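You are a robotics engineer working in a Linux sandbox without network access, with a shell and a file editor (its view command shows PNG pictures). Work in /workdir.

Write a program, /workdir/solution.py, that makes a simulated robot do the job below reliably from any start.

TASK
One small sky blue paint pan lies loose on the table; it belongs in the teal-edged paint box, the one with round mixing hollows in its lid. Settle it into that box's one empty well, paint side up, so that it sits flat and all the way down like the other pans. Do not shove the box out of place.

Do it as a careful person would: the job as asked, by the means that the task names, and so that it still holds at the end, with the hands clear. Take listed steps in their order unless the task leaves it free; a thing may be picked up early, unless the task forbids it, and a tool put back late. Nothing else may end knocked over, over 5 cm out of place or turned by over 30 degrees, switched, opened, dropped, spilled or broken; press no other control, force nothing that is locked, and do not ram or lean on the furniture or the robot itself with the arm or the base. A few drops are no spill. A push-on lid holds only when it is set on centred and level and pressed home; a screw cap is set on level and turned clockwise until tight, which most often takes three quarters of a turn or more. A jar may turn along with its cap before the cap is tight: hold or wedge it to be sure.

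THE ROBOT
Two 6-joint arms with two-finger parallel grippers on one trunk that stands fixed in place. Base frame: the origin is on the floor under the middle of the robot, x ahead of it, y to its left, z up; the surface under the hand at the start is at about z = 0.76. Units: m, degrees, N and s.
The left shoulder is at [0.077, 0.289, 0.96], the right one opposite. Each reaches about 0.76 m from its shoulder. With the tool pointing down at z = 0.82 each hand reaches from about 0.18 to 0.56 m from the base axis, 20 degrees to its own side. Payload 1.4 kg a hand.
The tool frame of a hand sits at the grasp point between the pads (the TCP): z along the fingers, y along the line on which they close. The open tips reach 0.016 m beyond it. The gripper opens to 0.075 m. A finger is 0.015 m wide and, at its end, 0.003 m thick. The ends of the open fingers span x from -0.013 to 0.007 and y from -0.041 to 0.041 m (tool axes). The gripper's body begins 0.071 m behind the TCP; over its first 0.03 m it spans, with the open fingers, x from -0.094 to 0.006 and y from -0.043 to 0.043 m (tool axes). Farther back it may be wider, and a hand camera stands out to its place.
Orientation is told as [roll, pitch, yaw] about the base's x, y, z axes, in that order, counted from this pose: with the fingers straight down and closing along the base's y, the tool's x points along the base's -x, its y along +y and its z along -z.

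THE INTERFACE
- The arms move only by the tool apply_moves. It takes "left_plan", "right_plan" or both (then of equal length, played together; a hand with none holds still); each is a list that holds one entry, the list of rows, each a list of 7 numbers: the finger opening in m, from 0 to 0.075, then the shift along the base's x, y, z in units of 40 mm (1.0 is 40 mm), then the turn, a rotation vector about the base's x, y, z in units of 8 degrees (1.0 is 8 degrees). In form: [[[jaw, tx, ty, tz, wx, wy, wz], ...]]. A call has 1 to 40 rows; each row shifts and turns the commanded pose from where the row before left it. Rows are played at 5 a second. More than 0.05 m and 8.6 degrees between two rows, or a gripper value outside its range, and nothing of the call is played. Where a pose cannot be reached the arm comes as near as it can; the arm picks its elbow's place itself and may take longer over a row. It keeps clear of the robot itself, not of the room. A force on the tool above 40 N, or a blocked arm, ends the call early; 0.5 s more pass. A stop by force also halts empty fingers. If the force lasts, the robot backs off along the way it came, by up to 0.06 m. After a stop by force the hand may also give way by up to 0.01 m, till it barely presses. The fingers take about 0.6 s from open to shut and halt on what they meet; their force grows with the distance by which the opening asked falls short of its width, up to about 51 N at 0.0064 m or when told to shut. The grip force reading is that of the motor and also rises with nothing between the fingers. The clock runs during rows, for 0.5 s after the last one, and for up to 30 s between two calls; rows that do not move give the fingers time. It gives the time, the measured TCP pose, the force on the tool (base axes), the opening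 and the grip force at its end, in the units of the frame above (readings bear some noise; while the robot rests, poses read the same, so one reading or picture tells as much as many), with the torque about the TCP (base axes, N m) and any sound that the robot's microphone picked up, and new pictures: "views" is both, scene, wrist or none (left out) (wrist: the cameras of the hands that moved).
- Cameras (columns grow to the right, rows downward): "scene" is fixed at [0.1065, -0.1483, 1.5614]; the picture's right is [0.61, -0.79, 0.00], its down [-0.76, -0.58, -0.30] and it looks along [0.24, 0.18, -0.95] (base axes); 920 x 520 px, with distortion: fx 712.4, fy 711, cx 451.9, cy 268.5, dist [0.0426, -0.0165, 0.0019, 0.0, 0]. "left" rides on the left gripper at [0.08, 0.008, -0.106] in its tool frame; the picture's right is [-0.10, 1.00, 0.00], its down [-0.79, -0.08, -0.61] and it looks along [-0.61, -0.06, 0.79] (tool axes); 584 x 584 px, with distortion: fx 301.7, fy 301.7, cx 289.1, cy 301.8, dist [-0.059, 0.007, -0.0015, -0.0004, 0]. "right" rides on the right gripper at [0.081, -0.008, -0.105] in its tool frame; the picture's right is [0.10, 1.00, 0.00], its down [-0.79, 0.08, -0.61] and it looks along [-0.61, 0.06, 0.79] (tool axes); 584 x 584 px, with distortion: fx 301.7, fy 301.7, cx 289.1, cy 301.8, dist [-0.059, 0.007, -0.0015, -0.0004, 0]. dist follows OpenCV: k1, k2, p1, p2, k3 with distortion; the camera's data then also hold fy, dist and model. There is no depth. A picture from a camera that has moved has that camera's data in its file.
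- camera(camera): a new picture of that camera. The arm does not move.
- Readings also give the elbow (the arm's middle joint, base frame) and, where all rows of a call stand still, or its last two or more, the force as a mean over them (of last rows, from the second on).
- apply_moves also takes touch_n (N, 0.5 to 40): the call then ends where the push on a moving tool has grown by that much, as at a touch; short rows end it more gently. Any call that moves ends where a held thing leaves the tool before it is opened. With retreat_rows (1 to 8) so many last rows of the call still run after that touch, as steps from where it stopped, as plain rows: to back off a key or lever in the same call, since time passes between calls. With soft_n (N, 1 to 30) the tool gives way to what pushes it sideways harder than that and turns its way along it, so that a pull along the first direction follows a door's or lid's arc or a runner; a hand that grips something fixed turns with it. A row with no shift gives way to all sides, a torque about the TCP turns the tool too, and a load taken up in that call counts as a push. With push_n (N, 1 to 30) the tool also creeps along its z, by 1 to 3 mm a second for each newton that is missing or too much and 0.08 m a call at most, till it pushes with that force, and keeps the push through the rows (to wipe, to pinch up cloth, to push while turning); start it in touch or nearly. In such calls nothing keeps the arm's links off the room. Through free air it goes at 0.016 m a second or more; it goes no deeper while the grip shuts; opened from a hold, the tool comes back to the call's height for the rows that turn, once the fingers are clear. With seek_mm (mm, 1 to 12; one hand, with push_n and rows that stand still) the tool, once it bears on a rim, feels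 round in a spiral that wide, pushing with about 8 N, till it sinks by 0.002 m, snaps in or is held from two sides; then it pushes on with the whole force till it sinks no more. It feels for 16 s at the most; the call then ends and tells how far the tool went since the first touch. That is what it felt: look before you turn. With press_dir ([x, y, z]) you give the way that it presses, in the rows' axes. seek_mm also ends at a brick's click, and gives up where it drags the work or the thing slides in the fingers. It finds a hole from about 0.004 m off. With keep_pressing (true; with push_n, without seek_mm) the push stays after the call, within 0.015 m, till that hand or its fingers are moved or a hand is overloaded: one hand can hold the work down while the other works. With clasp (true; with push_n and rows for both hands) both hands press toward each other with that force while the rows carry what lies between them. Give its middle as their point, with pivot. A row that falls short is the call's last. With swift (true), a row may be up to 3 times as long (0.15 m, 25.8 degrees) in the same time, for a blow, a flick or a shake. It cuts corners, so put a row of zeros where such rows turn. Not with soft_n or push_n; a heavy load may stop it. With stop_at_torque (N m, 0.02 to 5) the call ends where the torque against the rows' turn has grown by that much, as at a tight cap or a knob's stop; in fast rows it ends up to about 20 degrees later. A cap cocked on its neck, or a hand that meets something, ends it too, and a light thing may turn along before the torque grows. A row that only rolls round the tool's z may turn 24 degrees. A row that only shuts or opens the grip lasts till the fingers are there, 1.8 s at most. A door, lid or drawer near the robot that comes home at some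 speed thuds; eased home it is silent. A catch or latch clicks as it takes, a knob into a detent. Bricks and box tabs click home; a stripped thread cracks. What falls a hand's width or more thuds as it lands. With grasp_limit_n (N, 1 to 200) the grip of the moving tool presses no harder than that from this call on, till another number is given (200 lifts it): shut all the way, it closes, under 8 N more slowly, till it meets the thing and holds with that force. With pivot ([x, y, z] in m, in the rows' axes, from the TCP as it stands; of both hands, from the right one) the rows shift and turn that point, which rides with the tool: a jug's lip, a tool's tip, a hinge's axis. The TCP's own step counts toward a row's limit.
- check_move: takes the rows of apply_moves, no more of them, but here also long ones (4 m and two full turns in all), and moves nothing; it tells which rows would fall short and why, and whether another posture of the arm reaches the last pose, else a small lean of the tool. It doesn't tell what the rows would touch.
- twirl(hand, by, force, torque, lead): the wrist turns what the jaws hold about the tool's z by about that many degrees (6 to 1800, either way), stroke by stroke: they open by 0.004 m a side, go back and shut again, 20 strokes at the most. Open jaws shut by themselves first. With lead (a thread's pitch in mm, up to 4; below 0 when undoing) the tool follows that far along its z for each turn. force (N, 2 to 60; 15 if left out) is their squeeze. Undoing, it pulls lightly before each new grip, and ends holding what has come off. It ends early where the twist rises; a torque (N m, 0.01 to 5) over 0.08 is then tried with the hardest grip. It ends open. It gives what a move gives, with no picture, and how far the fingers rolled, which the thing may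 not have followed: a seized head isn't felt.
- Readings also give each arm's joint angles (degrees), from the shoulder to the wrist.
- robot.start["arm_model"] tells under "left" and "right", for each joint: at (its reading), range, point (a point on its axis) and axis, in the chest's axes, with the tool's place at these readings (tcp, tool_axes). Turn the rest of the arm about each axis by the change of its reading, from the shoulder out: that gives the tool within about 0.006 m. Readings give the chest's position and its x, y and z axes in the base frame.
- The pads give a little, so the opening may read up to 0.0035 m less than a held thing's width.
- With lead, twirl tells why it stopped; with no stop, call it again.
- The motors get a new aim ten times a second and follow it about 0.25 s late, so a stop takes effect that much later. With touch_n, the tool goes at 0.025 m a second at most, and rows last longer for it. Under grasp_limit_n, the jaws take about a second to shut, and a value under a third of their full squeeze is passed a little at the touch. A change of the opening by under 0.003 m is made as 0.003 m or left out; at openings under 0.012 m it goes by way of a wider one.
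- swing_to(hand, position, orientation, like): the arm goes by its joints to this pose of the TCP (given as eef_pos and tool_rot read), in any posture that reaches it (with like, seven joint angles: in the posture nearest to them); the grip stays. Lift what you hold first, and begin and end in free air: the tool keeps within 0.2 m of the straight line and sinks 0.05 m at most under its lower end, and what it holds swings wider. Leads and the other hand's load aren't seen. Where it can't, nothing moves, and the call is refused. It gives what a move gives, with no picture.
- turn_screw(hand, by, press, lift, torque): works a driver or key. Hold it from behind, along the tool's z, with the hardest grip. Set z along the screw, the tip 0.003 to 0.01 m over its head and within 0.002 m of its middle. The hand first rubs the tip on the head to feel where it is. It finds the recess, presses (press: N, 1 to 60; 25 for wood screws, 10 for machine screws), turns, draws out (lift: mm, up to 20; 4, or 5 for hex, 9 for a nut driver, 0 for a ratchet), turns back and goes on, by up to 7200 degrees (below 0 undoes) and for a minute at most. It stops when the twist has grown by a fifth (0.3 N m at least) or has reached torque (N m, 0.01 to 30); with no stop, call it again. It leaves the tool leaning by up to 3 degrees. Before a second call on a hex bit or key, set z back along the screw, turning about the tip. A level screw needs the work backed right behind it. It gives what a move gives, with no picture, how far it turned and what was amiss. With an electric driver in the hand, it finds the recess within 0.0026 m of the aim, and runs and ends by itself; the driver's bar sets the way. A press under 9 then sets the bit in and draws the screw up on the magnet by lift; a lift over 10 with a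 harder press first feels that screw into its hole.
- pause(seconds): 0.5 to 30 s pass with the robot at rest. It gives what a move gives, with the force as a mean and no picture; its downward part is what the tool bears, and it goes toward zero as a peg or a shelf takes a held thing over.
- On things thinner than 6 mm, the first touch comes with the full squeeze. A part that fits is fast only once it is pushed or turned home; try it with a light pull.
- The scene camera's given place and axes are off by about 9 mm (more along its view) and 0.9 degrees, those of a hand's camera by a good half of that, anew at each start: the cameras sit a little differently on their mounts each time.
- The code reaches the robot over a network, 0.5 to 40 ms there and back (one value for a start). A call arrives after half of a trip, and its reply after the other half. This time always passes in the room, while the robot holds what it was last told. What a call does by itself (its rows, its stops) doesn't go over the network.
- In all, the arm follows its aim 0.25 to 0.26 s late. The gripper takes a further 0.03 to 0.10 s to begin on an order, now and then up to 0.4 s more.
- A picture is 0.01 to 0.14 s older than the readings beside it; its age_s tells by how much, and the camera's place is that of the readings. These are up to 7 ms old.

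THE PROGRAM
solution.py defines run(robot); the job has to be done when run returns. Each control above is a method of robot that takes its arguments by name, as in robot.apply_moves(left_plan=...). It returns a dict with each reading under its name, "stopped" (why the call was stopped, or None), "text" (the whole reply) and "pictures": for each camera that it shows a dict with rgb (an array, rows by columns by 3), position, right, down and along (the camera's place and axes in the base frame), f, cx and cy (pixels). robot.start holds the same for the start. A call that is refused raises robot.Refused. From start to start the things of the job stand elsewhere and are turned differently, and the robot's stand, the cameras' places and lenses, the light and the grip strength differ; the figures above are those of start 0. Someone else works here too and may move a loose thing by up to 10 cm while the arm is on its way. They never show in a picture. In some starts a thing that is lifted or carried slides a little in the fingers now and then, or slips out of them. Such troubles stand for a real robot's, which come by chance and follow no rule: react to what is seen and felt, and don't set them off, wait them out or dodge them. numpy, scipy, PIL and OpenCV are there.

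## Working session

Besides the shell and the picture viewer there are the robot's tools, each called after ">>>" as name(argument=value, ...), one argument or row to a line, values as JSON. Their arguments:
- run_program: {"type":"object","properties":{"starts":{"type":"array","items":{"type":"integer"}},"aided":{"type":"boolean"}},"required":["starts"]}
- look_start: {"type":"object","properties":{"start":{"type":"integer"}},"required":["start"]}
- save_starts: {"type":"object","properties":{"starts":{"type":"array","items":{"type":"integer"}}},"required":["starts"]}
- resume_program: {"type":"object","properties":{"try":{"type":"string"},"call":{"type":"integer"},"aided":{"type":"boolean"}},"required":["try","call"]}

Start 0 reads:
time: 0.0
left_eef_pos: [0.3214, 0.0949, 0.9633]
left_tool_rot: [-0.2, -0.6, -0.2]
left_ft_force: [0.2, -0.2, 0.3]
left_torque: [-0.01, -0.01, -0.01]
left_grip_width: 0.0751
left_grip_force: 0.2
left_joint angles: [34.0, 20.7, 0.0, 83.8, 75.0, 90.2, 33.8]
left_elbow: [0.1539, 0.2371, 1.207]
right_eef_pos: [0.3032, -0.15, 1.0279]
right_tool_rot: [0.4, -1.8, -0.7]
right_ft_force: [0.4, 0.4, 0.3]
right_torque: [-0.02, 0.02, -0.01]
right_grip_width: 0.0751
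right_grip_force: 0.0
right_joint angles: [27.7, 10.7, 0.0, 81.5, 86.0, 90.5, 28.4]
right_elbow: [0.1211, -0.2679, 1.2189]
chest position: [-0.0, -0.0, 0.9599]
chest axes: [[1.0, 0.0, 0.0], [0.0, 1.0, 0.0], [0.0, 0.0, 1.0]]
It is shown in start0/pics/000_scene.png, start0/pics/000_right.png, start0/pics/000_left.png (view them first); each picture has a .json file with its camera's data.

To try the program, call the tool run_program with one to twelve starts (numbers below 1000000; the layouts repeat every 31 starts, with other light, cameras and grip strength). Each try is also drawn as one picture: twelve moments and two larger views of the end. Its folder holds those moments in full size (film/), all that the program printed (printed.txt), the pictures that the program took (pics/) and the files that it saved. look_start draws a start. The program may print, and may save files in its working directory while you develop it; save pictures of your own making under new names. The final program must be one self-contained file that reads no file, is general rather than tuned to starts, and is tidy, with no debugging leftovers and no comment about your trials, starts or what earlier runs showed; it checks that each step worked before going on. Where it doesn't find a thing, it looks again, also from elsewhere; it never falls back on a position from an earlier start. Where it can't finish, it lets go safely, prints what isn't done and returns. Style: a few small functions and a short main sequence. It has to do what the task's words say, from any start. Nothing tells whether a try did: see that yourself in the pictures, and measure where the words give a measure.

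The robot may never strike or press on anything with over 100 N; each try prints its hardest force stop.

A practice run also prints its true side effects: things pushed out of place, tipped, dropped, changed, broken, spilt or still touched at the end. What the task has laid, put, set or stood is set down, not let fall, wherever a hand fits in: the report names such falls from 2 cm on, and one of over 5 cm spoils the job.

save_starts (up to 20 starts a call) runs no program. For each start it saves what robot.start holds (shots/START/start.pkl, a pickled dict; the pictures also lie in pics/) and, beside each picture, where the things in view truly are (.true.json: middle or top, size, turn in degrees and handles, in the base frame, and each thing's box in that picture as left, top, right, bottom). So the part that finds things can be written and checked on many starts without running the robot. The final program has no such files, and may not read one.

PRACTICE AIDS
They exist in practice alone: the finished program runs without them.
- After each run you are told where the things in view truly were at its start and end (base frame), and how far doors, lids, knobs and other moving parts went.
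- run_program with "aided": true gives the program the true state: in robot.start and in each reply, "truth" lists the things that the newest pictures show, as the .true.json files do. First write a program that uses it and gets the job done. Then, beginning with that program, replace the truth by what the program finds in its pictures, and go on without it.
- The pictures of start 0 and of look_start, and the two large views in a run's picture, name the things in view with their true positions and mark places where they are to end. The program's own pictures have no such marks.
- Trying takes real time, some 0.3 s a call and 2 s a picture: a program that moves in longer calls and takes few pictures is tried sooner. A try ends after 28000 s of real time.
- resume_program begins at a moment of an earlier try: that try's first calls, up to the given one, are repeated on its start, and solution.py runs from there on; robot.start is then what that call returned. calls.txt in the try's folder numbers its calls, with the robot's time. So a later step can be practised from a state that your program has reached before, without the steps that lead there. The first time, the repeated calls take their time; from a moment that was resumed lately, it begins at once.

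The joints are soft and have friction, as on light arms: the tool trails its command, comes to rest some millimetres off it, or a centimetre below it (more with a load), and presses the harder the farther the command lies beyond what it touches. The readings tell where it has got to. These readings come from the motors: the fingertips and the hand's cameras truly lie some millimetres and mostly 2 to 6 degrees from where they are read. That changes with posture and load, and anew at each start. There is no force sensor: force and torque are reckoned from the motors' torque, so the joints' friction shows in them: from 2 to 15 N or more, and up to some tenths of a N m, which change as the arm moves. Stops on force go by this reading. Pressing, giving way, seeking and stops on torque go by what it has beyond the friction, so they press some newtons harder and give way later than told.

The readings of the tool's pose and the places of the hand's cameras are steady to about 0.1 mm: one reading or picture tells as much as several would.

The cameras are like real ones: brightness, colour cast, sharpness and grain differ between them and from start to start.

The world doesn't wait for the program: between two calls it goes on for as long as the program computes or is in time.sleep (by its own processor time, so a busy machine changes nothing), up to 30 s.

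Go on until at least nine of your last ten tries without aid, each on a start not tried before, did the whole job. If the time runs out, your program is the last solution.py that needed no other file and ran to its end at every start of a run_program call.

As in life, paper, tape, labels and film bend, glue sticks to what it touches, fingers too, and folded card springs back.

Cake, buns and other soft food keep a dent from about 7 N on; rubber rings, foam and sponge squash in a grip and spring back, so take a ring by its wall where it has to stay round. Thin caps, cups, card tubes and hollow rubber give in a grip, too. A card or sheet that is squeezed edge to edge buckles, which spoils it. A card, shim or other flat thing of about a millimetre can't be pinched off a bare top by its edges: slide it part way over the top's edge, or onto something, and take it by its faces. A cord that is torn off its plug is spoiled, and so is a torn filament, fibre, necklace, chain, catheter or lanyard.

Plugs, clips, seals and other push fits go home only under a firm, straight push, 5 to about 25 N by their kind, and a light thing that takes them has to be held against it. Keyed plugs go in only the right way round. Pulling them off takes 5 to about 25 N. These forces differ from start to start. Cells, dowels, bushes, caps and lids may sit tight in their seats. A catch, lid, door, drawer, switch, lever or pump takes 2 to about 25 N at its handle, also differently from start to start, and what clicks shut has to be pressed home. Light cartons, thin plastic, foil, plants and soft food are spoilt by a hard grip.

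```bash
cd /workdir; ls -laR . | head -50; cat start0/pics/*.json; nproc; free -g; python3 -c "import cv2, numpy, scipy; print(cv2.__version__, numpy.__version__, scipy.__version__)"
```

```text
.:
total 16
drwxr-xr-x  4 agent agent 4096 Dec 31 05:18 .
drwxr-xr-x 22 root  root  4096 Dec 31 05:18 ..
drwxr-xr-x  2 agent agent 4096 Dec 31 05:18 pics
drwxr-xr-x  3 agent agent 4096 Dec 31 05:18 start0

./pics:
total 8
drwxr-xr-x 2 agent agent 4096 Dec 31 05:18 .
drwxr-xr-x 4 agent agent 4096 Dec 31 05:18 ..

./start0:
total 12
drwxr-xr-x 3 agent agent 4096 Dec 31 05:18 .
drwxr-xr-x 4 agent agent 4096 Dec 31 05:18 ..
drwxr-xr-x 2 agent agent 4096 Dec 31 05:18 pics

./start0/pics:
total 1488
drwxr-xr-x 2 agent agent   4096 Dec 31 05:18 .
drwxr-xr-x 3 agent agent   4096 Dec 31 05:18 ..
-rw-r--r-- 1 agent agent    277 Jan  1  1970 000_left.json
-rw-r--r-- 1 agent agent 427234 Jan  1  1970 000_left.png
-rw-r--r-- 1 agent agent    274 Jan  1  1970 000_right.json
-rw-r--r-- 1 agent agent 504246 Jan  1  1970 000_right.png
-rw-r--r-- 1 agent agent    272 Jan  1  1970 000_scene.json
-rw-r--r-- 1 agent agent 561697 Jan  1  1970 000_scene.png
{"position": [0.2416, 0.1034, 1.0698], "right": [0.1013, 0.9948, -0.0033], "down": [0.7798, -0.0774, 0.6213], "along": [0.6178, -0.0655, -0.7836], "f": 301.7, "cx": 289.1, "cy": 301.8, "fy": 301.7, "dist": [-0.059, 0.007, -0.0015, -0.0004, 0], "model": "radial", "age_s": 0.04}{"position": [0.2195, -0.1584, 1.1296], "right": [-0.086, 0.9963, 0.003], "down": [0.7678, 0.0644, 0.6375], "along": [0.635, 0.0572, -0.7705], "f": 301.7, "cx": 289.1, "cy": 301.8, "fy": 301.7, "dist": [-0.059, 0.007, -0.0015, -0.0004, 0], "model": "radial", "age_s": 0.027}{"position": [0.1065, -0.1483, 1.5614], "right": [0.6079, -0.794, 0.0], "down": [-0.7564, -0.5792, -0.304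], "along": [0.2414, 0.1848, -0.9527], "f": 712.4, "cx": 451.9, "cy": 268.5, "fy": 711.0, "dist": [0.0426, -0.0165, 0.0019, 0.0, 0], "model": "radial", "age_s": 0.021}2
               total        used        free      shared  buff/cache   available
Mem:               3           0           3           0           0           3
Swap:              0           0           0
4.12.0 2.3.5 1.16.1
```

View /workdir/start0/pics/000_scene.png

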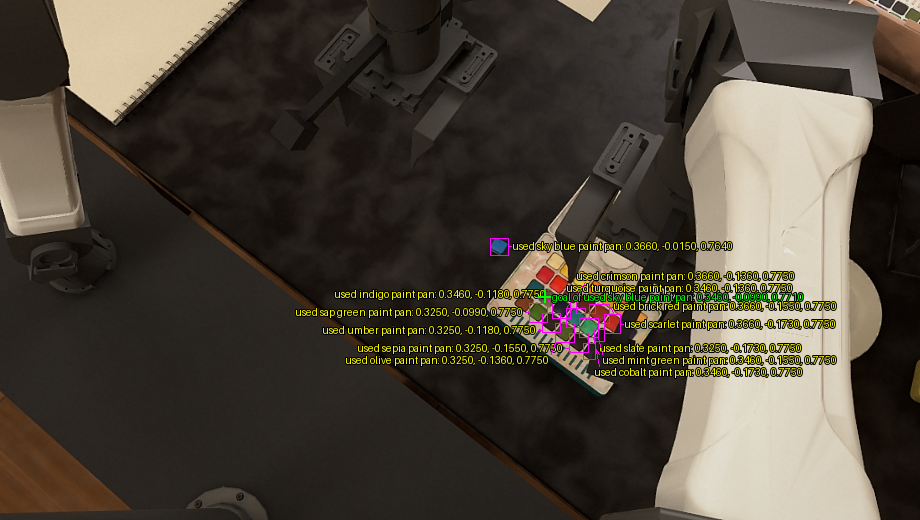

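View /workdir/start0/pics/000_left.png

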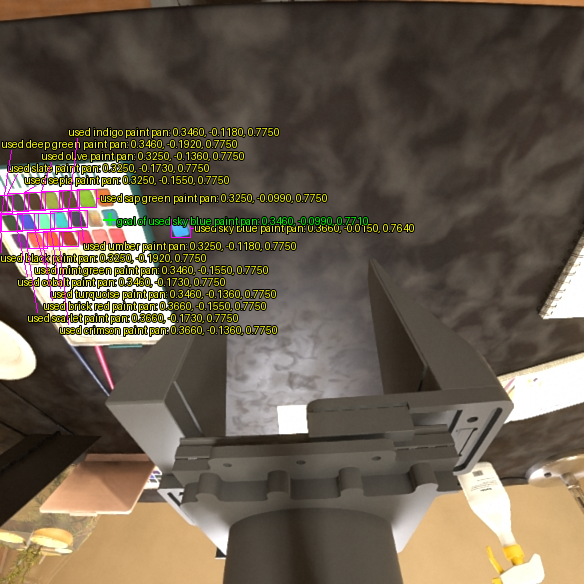

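View /workdir/start0/pics/000_right.png

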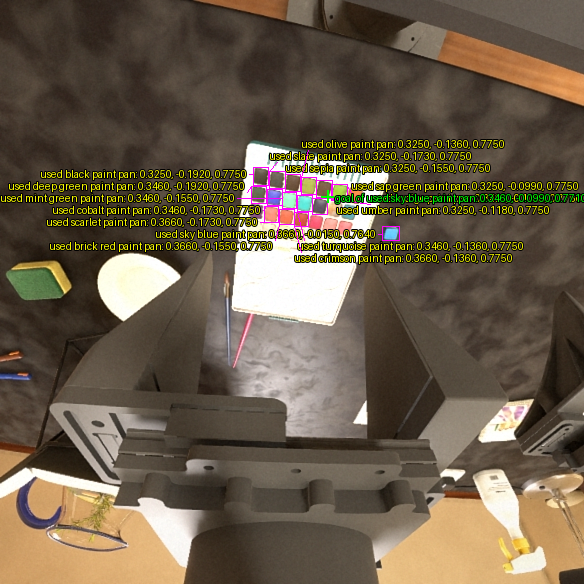

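>>> save_starts(
  starts=[0,1,2,3,4,5,6,7,8,9,10,11,12,13,14,15,16,17,18,19],
)

```text
shots/0: start.pkl, pics/000_scene.true.json, pics/000_right.true.json, pics/000_left.true.json
shots/1: start.pkl, pics/000_scene.true.json, pics/000_right.true.json, pics/000_left.true.json
shots/2: start.pkl, pics/000_scene.true.json, pics/000_right.true.json, pics/000_left.true.json
shots/3: start.pkl, pics/000_scene.true.json, pics/000_right.true.json, pics/000_left.true.json
shots/4: start.pkl, pics/000_scene.true.json, pics/000_right.true.json, pics/000_left.true.json
shots/5: start.pkl, pics/000_scene.true.json, pics/000_right.true.json, pics/000_left.true.json
shots/6: start.pkl, pics/000_scene.true.json, pics/000_right.true.json, pics/000_left.true.json
shots/7: start.pkl, pics/000_scene.true.json, pics/000_right.true.json, pics/000_left.true.json
shots/8: start.pkl, pics/000_scene.true.json, pics/000_right.true.json, pics/000_left.true.json
shots/9: start.pkl, pics/000_scene.true.json, pics/000_right.true.json, pics/000_left.true.json
shots/10: start.pkl, pics/000_scene.true.json, pics/000_right.true.json, pics/000_left.true.json
shots/11: start.pkl, pics/000_scene.true.json, pics/000_right.true.json, pics/000_left.true.json
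shots/12: start.pkl, pics/000_scene.true.json, pics/000_right.true.json, pics/000_left.true.json
shots/13: start.pkl, pics/000_scene.true.json, pics/000_right.true.json, pics/000_left.true.json
shots/14: start.pkl, pics/000_scene.true.json, pics/000_right.true.json, pics/000_left.true.json
shots/15: start.pkl, pics/000_scene.true.json, pics/000_right.true.json, pics/000_left.true.json
shots/16: start.pkl, pics/000_scene.true.json, pics/000_right.true.json, pics/000_left.true.json
shots/17: start.pkl, pics/000_scene.true.json, pics/000_right.true.json, pics/000_left.true.json
shots/18: start.pkl, pics/000_scene.true.json, pics/000_right.true.json, pics/000_left.true.json
shots/19: start.pkl, pics/000_scene.true.json, pics/000_right.true.json, pics/000_left.true.json
```

```bash
cd /workdir; ls shots/0 shots/0/pics; cat shots/0/pics/000_scene.true.json | head -c 5000; echo; python3 -c "
import pickle
s=pickle.load(open('shots/0/start.pkl','rb'))
for k,v in s.items():
    if k=='pictures':
        for c,p in v.items(): print(c,{a:(b if a!='rgb' else b.shape) for a,b in p.items()})
    else: print(k,v)
"
```

```text
shots/0:
pics
start.pkl

shots/0/pics:
000_left.json
000_left.png
000_left.true.json
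000_right.json
000_right.png
000_right.true.json
000_scene.json
000_scene.png
000_scene.true.json
{"time_s": 0.0, "things": [{"name": "used sky blue paint pan", "centre": [0.366, -0.015, 0.764], "size": [0.015, 0.017, 0.008], "yaw": -172.0, "tilt": 0, "foot_top_z": [0.76, 0.768], "box": [490, 238, 508, 255]}, {"name": "sky blue well of the used paint box", "top": [0.346, -0.099, 0.771], "size": [0.017, 0.018], "yaw": -90.0}, {"name": "used sepia paint pan", "centre": [0.325, -0.155, 0.775], "size": [0.015, 0.017, 0.008], "yaw": -90.0, "tilt": 0, "foot_top_z": [0.771, 0.779], "box": [569, 333, 588, 352]}, {"name": "used slate paint pan", "centre": [0.325, -0.173, 0.775], "size": [0.015, 0.017, 0.008], "yaw": -90.0, "tilt": 0, "foot_top_z": [0.771, 0.779], "box": [583, 343, 595, 359]}, {"name": "used olive paint pan", "centre": [0.325, -0.136, 0.775], "size": [0.015, 0.017, 0.008], "yaw": -90.0, "tilt": 0, "foot_top_z": [0.771, 0.779], "box": [555, 323, 574, 342]}, {"name": "used black paint pan", "centre": [0.325, -0.192, 0.775], "size": [0.015, 0.017, 0.008], "yaw": -90.0, "tilt": 0, "foot_top_z": [0.771, 0.779]}, {"name": "used mint green paint pan", "centre": [0.346, -0.155, 0.775], "size": [0.015, 0.017, 0.008], "yaw": -90.0, "tilt": 0, "foot_top_z": [0.771, 0.779], "box": [579, 318, 598, 337]}, {"name": "used cobalt paint pan", "centre": [0.346, -0.173, 0.775], "size": [0.015, 0.017, 0.008], "yaw": -90.0, "tilt": 0, "foot_top_z": [0.771, 0.779], "box": [594, 329, 604, 341]}, {"name": "used umber paint pan", "centre": [0.325, -0.118, 0.775], "size": [0.015, 0.017, 0.008], "yaw": -90.0, "tilt": 0, "foot_top_z": [0.771, 0.779], "box": [542, 313, 560, 332]}, {"name": "used turquoise paint pan", "centre": [0.346, -0.136, 0.775], "size": [0.015, 0.017, 0.008], "yaw": -90.0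, "tilt": 0, "foot_top_z": [0.771, 0.779], "box": [566, 308, 585, 327]}, {"name": "used deep green paint pan", "centre": [0.346, -0.192, 0.775], "size": [0.015, 0.017, 0.008], "yaw": -90.0, "tilt": 0, "foot_top_z": [0.771, 0.779]}, {"name": "used indigo paint pan", "centre": [0.346, -0.118, 0.775], "size": [0.015, 0.017, 0.008], "yaw": -90.0, "tilt": 0, "foot_top_z": [0.771, 0.779], "box": [552, 299, 570, 318]}, {"name": "used brick red paint pan", "centre": [0.366, -0.155, 0.775], "size": [0.015, 0.017, 0.008], "yaw": -90.0, "tilt": 0, "foot_top_z": [0.771, 0.779], "box": [589, 304, 609, 323]}, {"name": "used scarlet paint pan", "centre": [0.366, -0.173, 0.775], "size": [0.015, 0.017, 0.008], "yaw": -90.0, "tilt": 0, "foot_top_z": [0.771, 0.779], "box": [604, 314, 620, 333]}, {"name": "used sap green paint pan", "centre": [0.325, -0.099, 0.775], "size": [0.015, 0.017, 0.008], "yaw": -90.0, "tilt": 0, "foot_top_z": [0.771, 0.779], "box": [529, 303, 547, 322]}, {"name": "used crimson paint pan", "centre": [0.366, -0.136, 0.775], "size": [0.015, 0.017, 0.008], "yaw": -90.0, "tilt": 0, "foot_top_z": [0.771, 0.779], "box": [576, 295, 595, 313]}]}
stopped None
text time: 0.0
left_eef_pos: [0.3214, 0.0949, 0.9633]
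left_tool_rot: [-0.2, -0.6, -0.2]
left_ft_force: [0.2, -0.2, 0.3]
left_torque: [-0.01, -0.01, -0.01]
left_grip_width: 0.0751
left_grip_force: 0.2
left_joint angles: [34.0, 20.7, 0.0, 83.8, 75.0, 90.2, 33.8]
left_elbow: [0.1539, 0.2371, 1.207]
right_eef_pos: [0.3032, -0.15, 1.0279]
right_tool_rot: [0.4, -1.8, -0.7]
right_ft_force: [0.4, 0.4, 0.3]
right_torque: [-0.02, 0.02, -0.01]
right_grip_width: 0.0751
right_grip_force: 0.0
right_joint angles: [27.7, 10.7, 0.0, 81.5, 86.0, 90.5, 28.4]
right_elbow: [0.1211, -0.2679, 1.2189]
chest position: [-0.0, -0.0, 0.9599]
chest axes: [[1.0, 0.0, 0.0], [0.0, 1.0, 0.0], [0.0, 0.0, 1.0]]
time 0.0
left_eef_pos [0.3214, 0.0949, 0.9633]
left_tool_rot [-0.2, -0.6, -0.2]
left_ft_force [0.2, -0.2, 0.3]
left_torque [-0.01, -0.01, -0.01]
left_grip_width 0.0751
left_grip_force 0.2
left_joint angles [34.0, 20.7, 0.0, 83.8, 75.0, 90.2, 33.8]
left_elbow [0.1539, 0.2371, 1.207]
right_eef_pos [0.3032, -0.15, 1.0279]
right_tool_rot [0.4, -1.8, -0.7]
right_ft_force [0.4, 0.4, 0.3]
right_torque [-0.02, 0.02, -0.01]
right_grip_width 0.0751
right_grip_force 0.0
right_joint angles [27.7, 10.7, 0.0, 81.5, 86.0, 90.5, 28.4]
right_elbow [0.1211, -0.2679, 1.2189]
chest position [-0.0, -0.0, 0.9599]
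chest axes [[1.0, 0.0, 0.0], [0.0, 1.0, 0.0], [0.0, 0.0, 1.0]]
scene {'position': array([ 0.1065, -0.1483,  1.5614]), 'right': array([ 0.6079, -0.794 ,  0.    ]), 'down': array([-0.7564, -0.5792, -0.304 ]), 'along': array([ 0.2414,  0.1848, -0.9527]), 'f': 712.4, 'cx': 451.9, 'cy': 268.5, 'fy': 711.0, 'dist': array([ 0.0426, -0.0165,  0.0019,  0.    ,  0.    ]), 'model': 'radial', 'age_s': 0.021, 'rgb': (520, 920, 3)}
right {'position': array([ 0.2195, -0.1584,  1.1296]), 'right': array([-0.086 ,  0.9963,  0.003 ]), 'down': array([0.7678, 0.0644, 0.6375]), 'along': array([ 0.635 ,  0.0572, -0.7705]), 'f': 301.7, 'cx': 289.1, 'cy': 301.8, 'fy': 301.7, 'dist': array([-0.059 ,  0.007 , -0.0015, -0.0004,  0.    ]), 'model': 'radial', 'age_s': 0.027, 'rgb': (584, 584, 3)}
left {'position': array([0.2416, 0.1034, 1.0698]), 'right': array([ 0.1013,  0.9948, -0.0033]), 'down': array([ 0.7798, -0.0774,  0.6213]), 'along': array([ 0.6178, -0.0655, -0.7836]), 'f': 301.7, 'cx': 289.1, 'cy': 301.8, 'fy': 301.7, 'dist': array([-0.059 ,  0.007 , -0.0015, -0.0004,  0.    ]), 'model': 'radial', 'age_s': 0.04, 'rgb': (584, 584, 3)}
arm_model {'left': {'at': [34.0, 20.69, 0.0, 83.75, 74.97, 90.19, 33.77], 'range': [[-148.0, 173.0], [-88.0, 118.0], [0.0, 0.0], [2.0, 175.0], [-88.0, 88.0], [2.0, 178.0], [-118.0, 118.0]], 'point': [[0.06, 0.3, -0.0409], [0.0766, 0.2888, 0.0], [0.0766, 0.2888, 0.0], [0.1539, 0.2366, 0.247], [0.363, 0.0956, 0.244], [0.3964, 0.0731, 0.1704], [0.364, 0.0951, 0.1347]], 'axis': [[0.0, 0.0, -1.0], [0.5591, 0.8291, 0.0], [0.0, 0.0, 0.0], [0.5591, 0.8291, 0.0], [0.5591, 0.8291, 0.0], [0.829, -0.5591, 0.0101], [-0.0102, 0.003, 0.9999]], 'slides': [False, False, False, False, False, False, False], 'tcp': [0.3214, 0.0949, 0.0032], 'tool_axes': [[-0.9999, 0.0039, -0.0102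], [0.004, 1.0, -0.0029], [0.0102, -0.003, -0.9999]]}, 'right': {'at': [27.72, 10.73, 0.0, 81.53, 85.97, 90.46, 28.38], 'range': [[-148.0, 173.0], [-88.0, 118.0], [0.0, 0.0], [2.0, 175.0], [-88.0, 88.0], [2.0, 178.0], [-118.0, 118.0]], 'point': [[0.06, -0.3, -0.0409], [0.0777, -0.2907, 0.0], [0.0777, -0.2907, 0.0], [0.1212, -0.2678, 0.2594], [0.34, -0.1528, 0.3097], [0.377, -0.1334, 0.2369], [0.3431, -0.1515, 0.2004]], 'axis': [[0.0, 0.0, 1.0], [-0.4651, 0.8852, 0.0], [0.0, 0.0, 0.0], [-0.4651, 0.8852, 0.0], [-0.4651, 0.8852, 0.0], [-0.8848, -0.4649, -0.0309], [0.031, 0.0073, -0.9995]], 'slides': [False, False, False, False, False, False, False], 'tcp': [0.3032, -0.1501, 0.0681], 'tool_axes': [[-0.9995, 0.0117, -0.0309], [0.0115, 0.9999, 0.0077], [0.031, 0.0073, -0.9995]]}}
```

```bash
cd /workdir; mkdir -p dev; cat > dev/summ.py <<'E'
import json,sys,glob,os,pickle
import numpy as np
for s in sorted(int(x) for x in os.listdir('shots')):
    T={}
    for c in ['scene','left','right']:
        for t in json.load(open(f'shots/{s}/pics/000_{c}.true.json'))['things']:
            T[t['name']]=t
    st=pickle.load(open(f'shots/{s}/start.pkl','rb'))
    print(s,st['left_eef_pos'],st['right_eef_pos'],st['chest position'],len(T))
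    for n,t in T.items():
        if 'sky' in n or 'pan' not in n: print('    ',{k:v for k,v in t.items() if k!='box'})
E
python3 dev/summ.py
cat > dev/mont.py <<'E'
import sys,cv2,numpy as np
def mont(files,cols,out,scale=1.0):
    ims=[cv2.imread(f) if isinstance(f,str) else f for f in files]
    ims=[cv2.resize(i,None,fx=scale,fy=scale,interpolation=cv2.INTER_AREA if scale<1 else cv2.INTER_CUBIC) for i in ims]
    h=max(i.shape[0] for i in ims);w=max(i.shape[1] for i in ims)
    rows=(len(ims)+cols-1)//cols
    M=np.zeros((rows*h,cols*w,3),np.uint8)
    for k,i in enumerate(ims):
        M[k//cols*h:k//cols*h+i.shape[0],k%cols*w:k%cols*w+i.shape[1]]=i
    cv2.imwrite(out,M)
if __name__=='__main__':
    mont(sys.argv[4:],int(sys.argv[2]),sys.argv[1],float(sys.argv[3]))
E
python3 dev/mont.py /tmp/a.png 2 1 shots/{0,1,2,3,4,5}/pics/000_scene.png
```

```text
0 [0.3214, 0.0949, 0.9633] [0.3032, -0.15, 1.0279] [-0.0, -0.0, 0.9599] 16
     {'name': 'used sky blue paint pan', 'centre': [0.366, -0.015, 0.764], 'size': [0.015, 0.017, 0.008], 'yaw': -172.0, 'tilt': 0, 'foot_top_z': [0.76, 0.768]}
     {'name': 'sky blue well of the used paint box', 'top': [0.346, -0.099, 0.771], 'size': [0.017, 0.018], 'yaw': -90.0}
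1 [0.3695, 0.2573, 0.9627] [0.2667, -0.06, 0.9833] [-0.0, 0.0, 0.96] 16
     {'name': 'used sky blue paint pan', 'centre': [0.422, 0.191, 0.764], 'size': [0.015, 0.017, 0.008], 'yaw': -37.0, 'tilt': 0, 'foot_top_z': [0.76, 0.768]}
     {'name': 'sky blue well of the used paint box', 'top': [0.296, -0.099, 0.771], 'size': [0.017, 0.018], 'yaw': -90.0}
     {'name': 'used paint box', 'centre': [0.3, -0.13, 0.771], 'size': [0.162, 0.12, 0.022], 'yaw': -90.0, 'tilt': 0, 'foot_top_z': [0.76, 0.782]}
2 [0.3226, 0.0865, 0.9632] [0.3183, -0.2348, 0.9622] [0.0001, 0.0001, 0.9599] 16
     {'name': 'used sky blue paint pan', 'centre': [0.436, -0.034, 0.764], 'size': [0.015, 0.017, 0.008], 'yaw': 9.0, 'tilt': 0, 'foot_top_z': [0.76, 0.768]}
     {'name': 'sky blue well of the used paint box', 'top': [0.346, -0.099, 0.771], 'size': [0.017, 0.018], 'yaw': -90.0}
3 [0.2513, 0.4752, 0.9615] [0.2645, -0.0639, 0.963] [0.0003, -0.0, 0.9599] 16
     {'name': 'used sky blue paint pan', 'centre': [0.432, 0.098, 0.764], 'size': [0.015, 0.017, 0.008], 'yaw': 92.0, 'tilt': 0, 'foot_top_z': [0.76, 0.768]}
     {'name': 'sky blue well of the used paint box', 'top': [0.296, -0.049, 0.771], 'size': [0.017, 0.018], 'yaw': -90.0}
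     {'name': 'used paint box', 'centre': [0.3, -0.08, 0.771], 'size': [0.162, 0.12, 0.022], 'yaw': -90.0, 'tilt': 0, 'foot_top_z': [0.76, 0.782]}
4 [0.325, 0.0828, 0.9625] [0.3137, -0.2392, 1.0202] [-0.0001, -0.0001, 0.96] 16
     {'name': 'used sky blue paint pan', 'centre': [0.434, -0.035, 0.764], 'size': [0.015, 0.017, 0.008], 'yaw': -3.0, 'tilt': 0, 'foot_top_z': [0.76, 0.768]}
     {'name': 'sky blue well of the used paint box', 'top': [0.296, -0.149, 0.771], 'size': [0.017, 0.018], 'yaw': -90.0}
5 [0.2616, 0.4602, 1.0009] [0.3172, -0.1026, 0.963] [0.0001, 0.0, 0.9599] 16
     {'name': 'used sky blue paint pan', 'centre': [0.449, 0.148, 0.764], 'size': [0.015, 0.017, 0.008], 'yaw': 106.0, 'tilt': 0, 'foot_top_z': [0.76, 0.768]}
     {'name': 'sky blue well of the used paint box', 'top': [0.296, -0.149, 0.771], 'size': [0.017, 0.018], 'yaw': -90.0}
6 [0.2715, 0.0325, 0.9636] [0.3194, -0.2308, 0.9977] [0.0, 0.0, 0.96] 16
     {'name': 'used sky blue paint pan', 'centre': [0.292, -0.024, 0.764], 'size': [0.015, 0.017, 0.008], 'yaw': 60.0, 'tilt': 0, 'foot_top_z': [0.76, 0.768]}
     {'name': 'sky blue well of the used paint box', 'top': [0.296, -0.149, 0.771], 'size': [0.017, 0.018], 'yaw': -90.0}
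7 [0.3201, 0.0894, 0.9631] [0.3383, -0.2015, 0.9624] [-0.0002, 0.0, 0.9599] 16
     {'name': 'used sky blue paint pan', 'centre': [0.329, 0.124, 0.764], 'size': [0.015, 0.017, 0.008], 'yaw': 8.0, 'tilt': 0, 'foot_top_z': [0.76, 0.768]}
     {'name': 'sky blue well of the used paint box', 'top': [0.296, -0.149, 0.771], 'size': [0.017, 0.018], 'yaw': -90.0}
8 [0.2646, 0.0632, 1.0037] [0.3277, -0.2216, 0.9622] [-0.0001, 0.0, 0.96] 16
     {'name': 'used sky blue paint pan', 'centre': [0.418, -0.008, 0.764], 'size': [0.015, 0.017, 0.008], 'yaw': 164.0, 'tilt': 0, 'foot_top_z': [0.76, 0.768]}
     {'name': 'sky blue well of the used paint box', 'top': [0.296, -0.099, 0.771], 'size': [0.017, 0.018], 'yaw': -90.0}
9 [0.322, 0.2293, 1.0131] [0.3151, -0.1094, 0.9629] [0.0002, 0.0001, 0.96] 16
     {'name': 'used sky blue paint pan', 'centre': [0.476, 0.165, 0.764], 'size': [0.015, 0.017, 0.008], 'yaw': -29.0, 'tilt': 0, 'foot_top_z': [0.76, 0.768]}
     {'name': 'sky blue well of the used paint box', 'top': [0.296, -0.049, 0.771], 'size': [0.017, 0.018], 'yaw': -90.0}
10 [0.2587, 0.0919, 0.9959] [0.3499, -0.181, 0.962] [0.0001, 0.0, 0.96] 16
     {'name': 'used sky blue paint pan', 'centre': [0.308, 0.062, 0.764], 'size': [0.015, 0.017, 0.008], 'yaw': 11.0, 'tilt': 0, 'foot_top_z': [0.76, 0.768]}
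     {'name': 'sky blue well of the used paint box', 'top': [0.296, -0.049, 0.771], 'size': [0.017, 0.018], 'yaw': -90.0}
11 [0.2855, 0.1738, 1.0141] [0.2689, -0.0489, 0.9626] [-0.0001, -0.0, 0.9601] 16
     {'name': 'used sky blue paint pan', 'centre': [0.339, 0.156, 0.764], 'size': [0.015, 0.017, 0.008], 'yaw': 177.0, 'tilt': 0, 'foot_top_z': [0.76, 0.768]}
     {'name': 'sky blue well of the used paint box', 'top': [0.296, -0.049, 0.771], 'size': [0.017, 0.018], 'yaw': -90.0}
     {'name': 'used paint box', 'centre': [0.3, -0.08, 0.771], 'size': [0.162, 0.12, 0.022], 'yaw': -90.0, 'tilt': 0, 'foot_top_z': [0.76, 0.782]}
12 [0.2706, 0.0362, 0.9633] [0.2998, -0.2922, 0.9627] [0.0001, -0.0001, 0.9599] 16
     {'name': 'used sky blue paint pan', 'centre': [0.264, -0.065, 0.764], 'size': [0.015, 0.017, 0.008], 'yaw': -31.0, 'tilt': 0, 'foot_top_z': [0.76, 0.768]}
     {'name': 'sky blue well of the used paint box', 'top': [0.296, -0.149, 0.771], 'size': [0.017, 0.018], 'yaw': -90.0}
13 [0.2868, 0.1708, 1.0022] [0.2674, -0.0591, 0.9626] [0.0, 0.0, 0.9599] 16
     {'name': 'used sky blue paint pan', 'centre': [0.335, 0.198, 0.764], 'size': [0.015, 0.017, 0.008], 'yaw': -93.0, 'tilt': 0, 'foot_top_z': [0.76, 0.768]}
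     {'name': 'sky blue well of the used paint box', 'top': [0.296, -0.099, 0.771], 'size': [0.017, 0.018], 'yaw': -90.0}
     {'name': 'used paint box', 'centre': [0.3, -0.13, 0.771], 'size': [0.162, 0.12, 0.022], 'yaw': -90.0, 'tilt': 0, 'foot_top_z': [0.76, 0.782]}
14 [0.2625, 0.0809, 1.013] [0.3072, -0.2472, 0.986] [-0.0, -0.0001, 0.9599] 16
     {'name': 'used sky blue paint pan', 'centre': [0.503, -0.014, 0.764], 'size': [0.015, 0.017, 0.008], 'yaw': 78.0, 'tilt': 0, 'foot_top_z': [0.76, 0.768]}
     {'name': 'sky blue well of the used paint box', 'top': [0.346, -0.149, 0.771], 'size': [0.017, 0.018], 'yaw': -90.0}
15 [0.2733, 0.0169, 0.9636] [0.2983, -0.2593, 0.9987] [0.0001, 0.0002, 0.96] 16
     {'name': 'used sky blue paint pan', 'centre': [0.254, -0.034, 0.764], 'size': [0.015, 0.017, 0.008], 'yaw': 148.0, 'tilt': 0, 'foot_top_z': [0.76, 0.768]}
     {'name': 'sky blue well of the used paint box', 'top': [0.296, -0.149, 0.771], 'size': [0.017, 0.018], 'yaw': -90.0}
16 [0.3028, 0.2506, 1.0088] [0.2715, -0.035, 0.9626] [0.0, -0.0001, 0.9601] 16
     {'name': 'used sky blue paint pan', 'centre': [0.408, 0.198, 0.764], 'size': [0.015, 0.017, 0.008], 'yaw': 61.0, 'tilt': 0, 'foot_top_z': [0.76, 0.768]}
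     {'name': 'sky blue well of the used paint box', 'top': [0.346, -0.049, 0.771], 'size': [0.017, 0.018], 'yaw': -90.0}
     {'name': 'used paint box', 'centre': [0.35, -0.08, 0.771], 'size': [0.162, 0.12, 0.022], 'yaw': -90.0, 'tilt': 0, 'foot_top_z': [0.76, 0.782]}
17 [0.3096, 0.1221, 1.0008] [0.3046, -0.1382, 0.9629] [-0.0002, -0.0001, 0.9602] 16
     {'name': 'used sky blue paint pan', 'centre': [0.352, 0.033, 0.764], 'size': [0.015, 0.017, 0.008], 'yaw': 169.0, 'tilt': 0, 'foot_top_z': [0.76, 0.768]}
     {'name': 'sky blue well of the used paint box', 'top': [0.296, -0.099, 0.771], 'size': [0.017, 0.018], 'yaw': -90.0}
18 [0.3197, 0.2323, 0.9622] [0.3126, -0.1172, 0.9999] [-0.0002, 0.0, 0.9599] 16
     {'name': 'used sky blue paint pan', 'centre': [0.476, 0.145, 0.764], 'size': [0.015, 0.017, 0.008], 'yaw': -38.0, 'tilt': 0, 'foot_top_z': [0.76, 0.768]}
     {'name': 'sky blue well of the used paint box', 'top': [0.296, -0.049, 0.771], 'size': [0.017, 0.018], 'yaw': -90.0}
19 [0.3567, 0.2345, 0.9626] [0.268, -0.0532, 0.9826] [-0.0001, 0.0001, 0.96] 16
     {'name': 'used sky blue paint pan', 'centre': [0.244, 0.153, 0.764], 'size': [0.015, 0.017, 0.008], 'yaw': -109.0, 'tilt': 0, 'foot_top_z': [0.76, 0.768]}
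     {'name': 'sky blue well of the used paint box', 'top': [0.296, -0.049, 0.771], 'size': [0.017, 0.018], 'yaw': -90.0}
     {'name': 'used paint box', 'centre': [0.3, -0.08, 0.771], 'size': [0.162, 0.12, 0.022], 'yaw': -90.0, 'tilt': 0, 'foot_top_z': [0.76, 0.782]}
```

View /tmp/a.png

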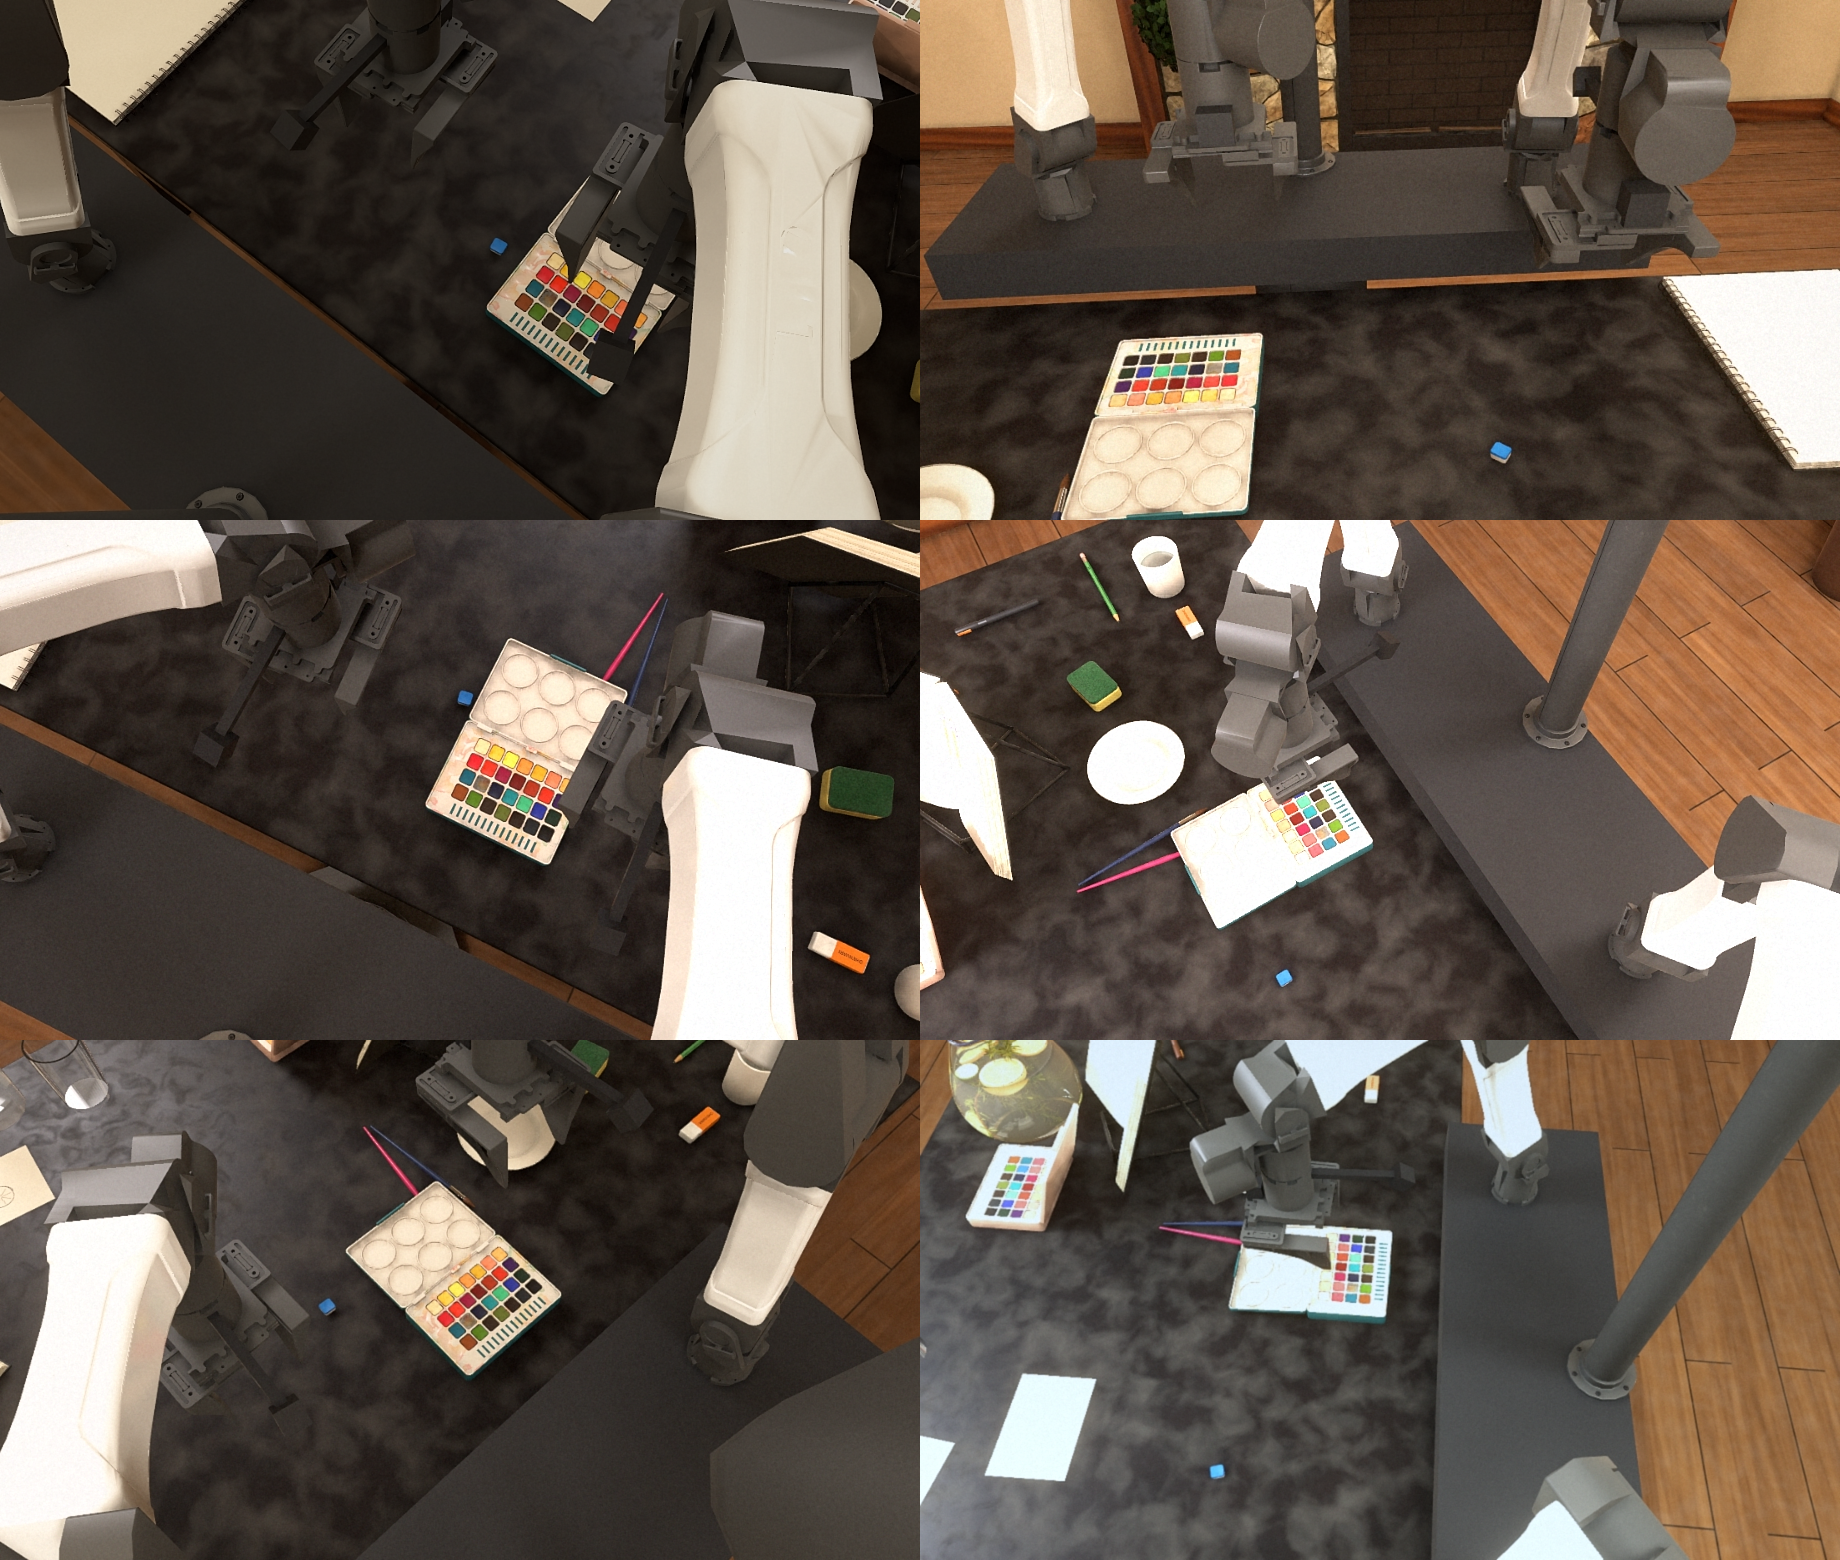

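```bash
cd /workdir; python3 dev/mont.py /tmp/a.png 3 1 shots/{1,2,3,5,6,9}/pics/000_right.png; cat > dev/crop.py <<'E'
import sys,json,cv2,numpy as np
sys.path.insert(0,'dev')
from mont import mont
ims=[]
for s in [1,2,4,9,12,16]:
    im=cv2.imread(f'shots/{s}/pics/000_scene.png')
    T=json.load(open(f'shots/{s}/pics/000_scene.true.json'))['things']
    for t in T:
        if t['name']=='used indigo paint pan' and 'box' in t:
            b=t['box'];cx=(b[0]+b[2])//2;cy=(b[1]+b[3])//2
            ims.append(cv2.getRectSubPix(im,(150,150),(cx,cy)))
mont(ims,3,'/tmp/b.png',4)
E
python3 dev/crop.py
```

```text
(no output)
```

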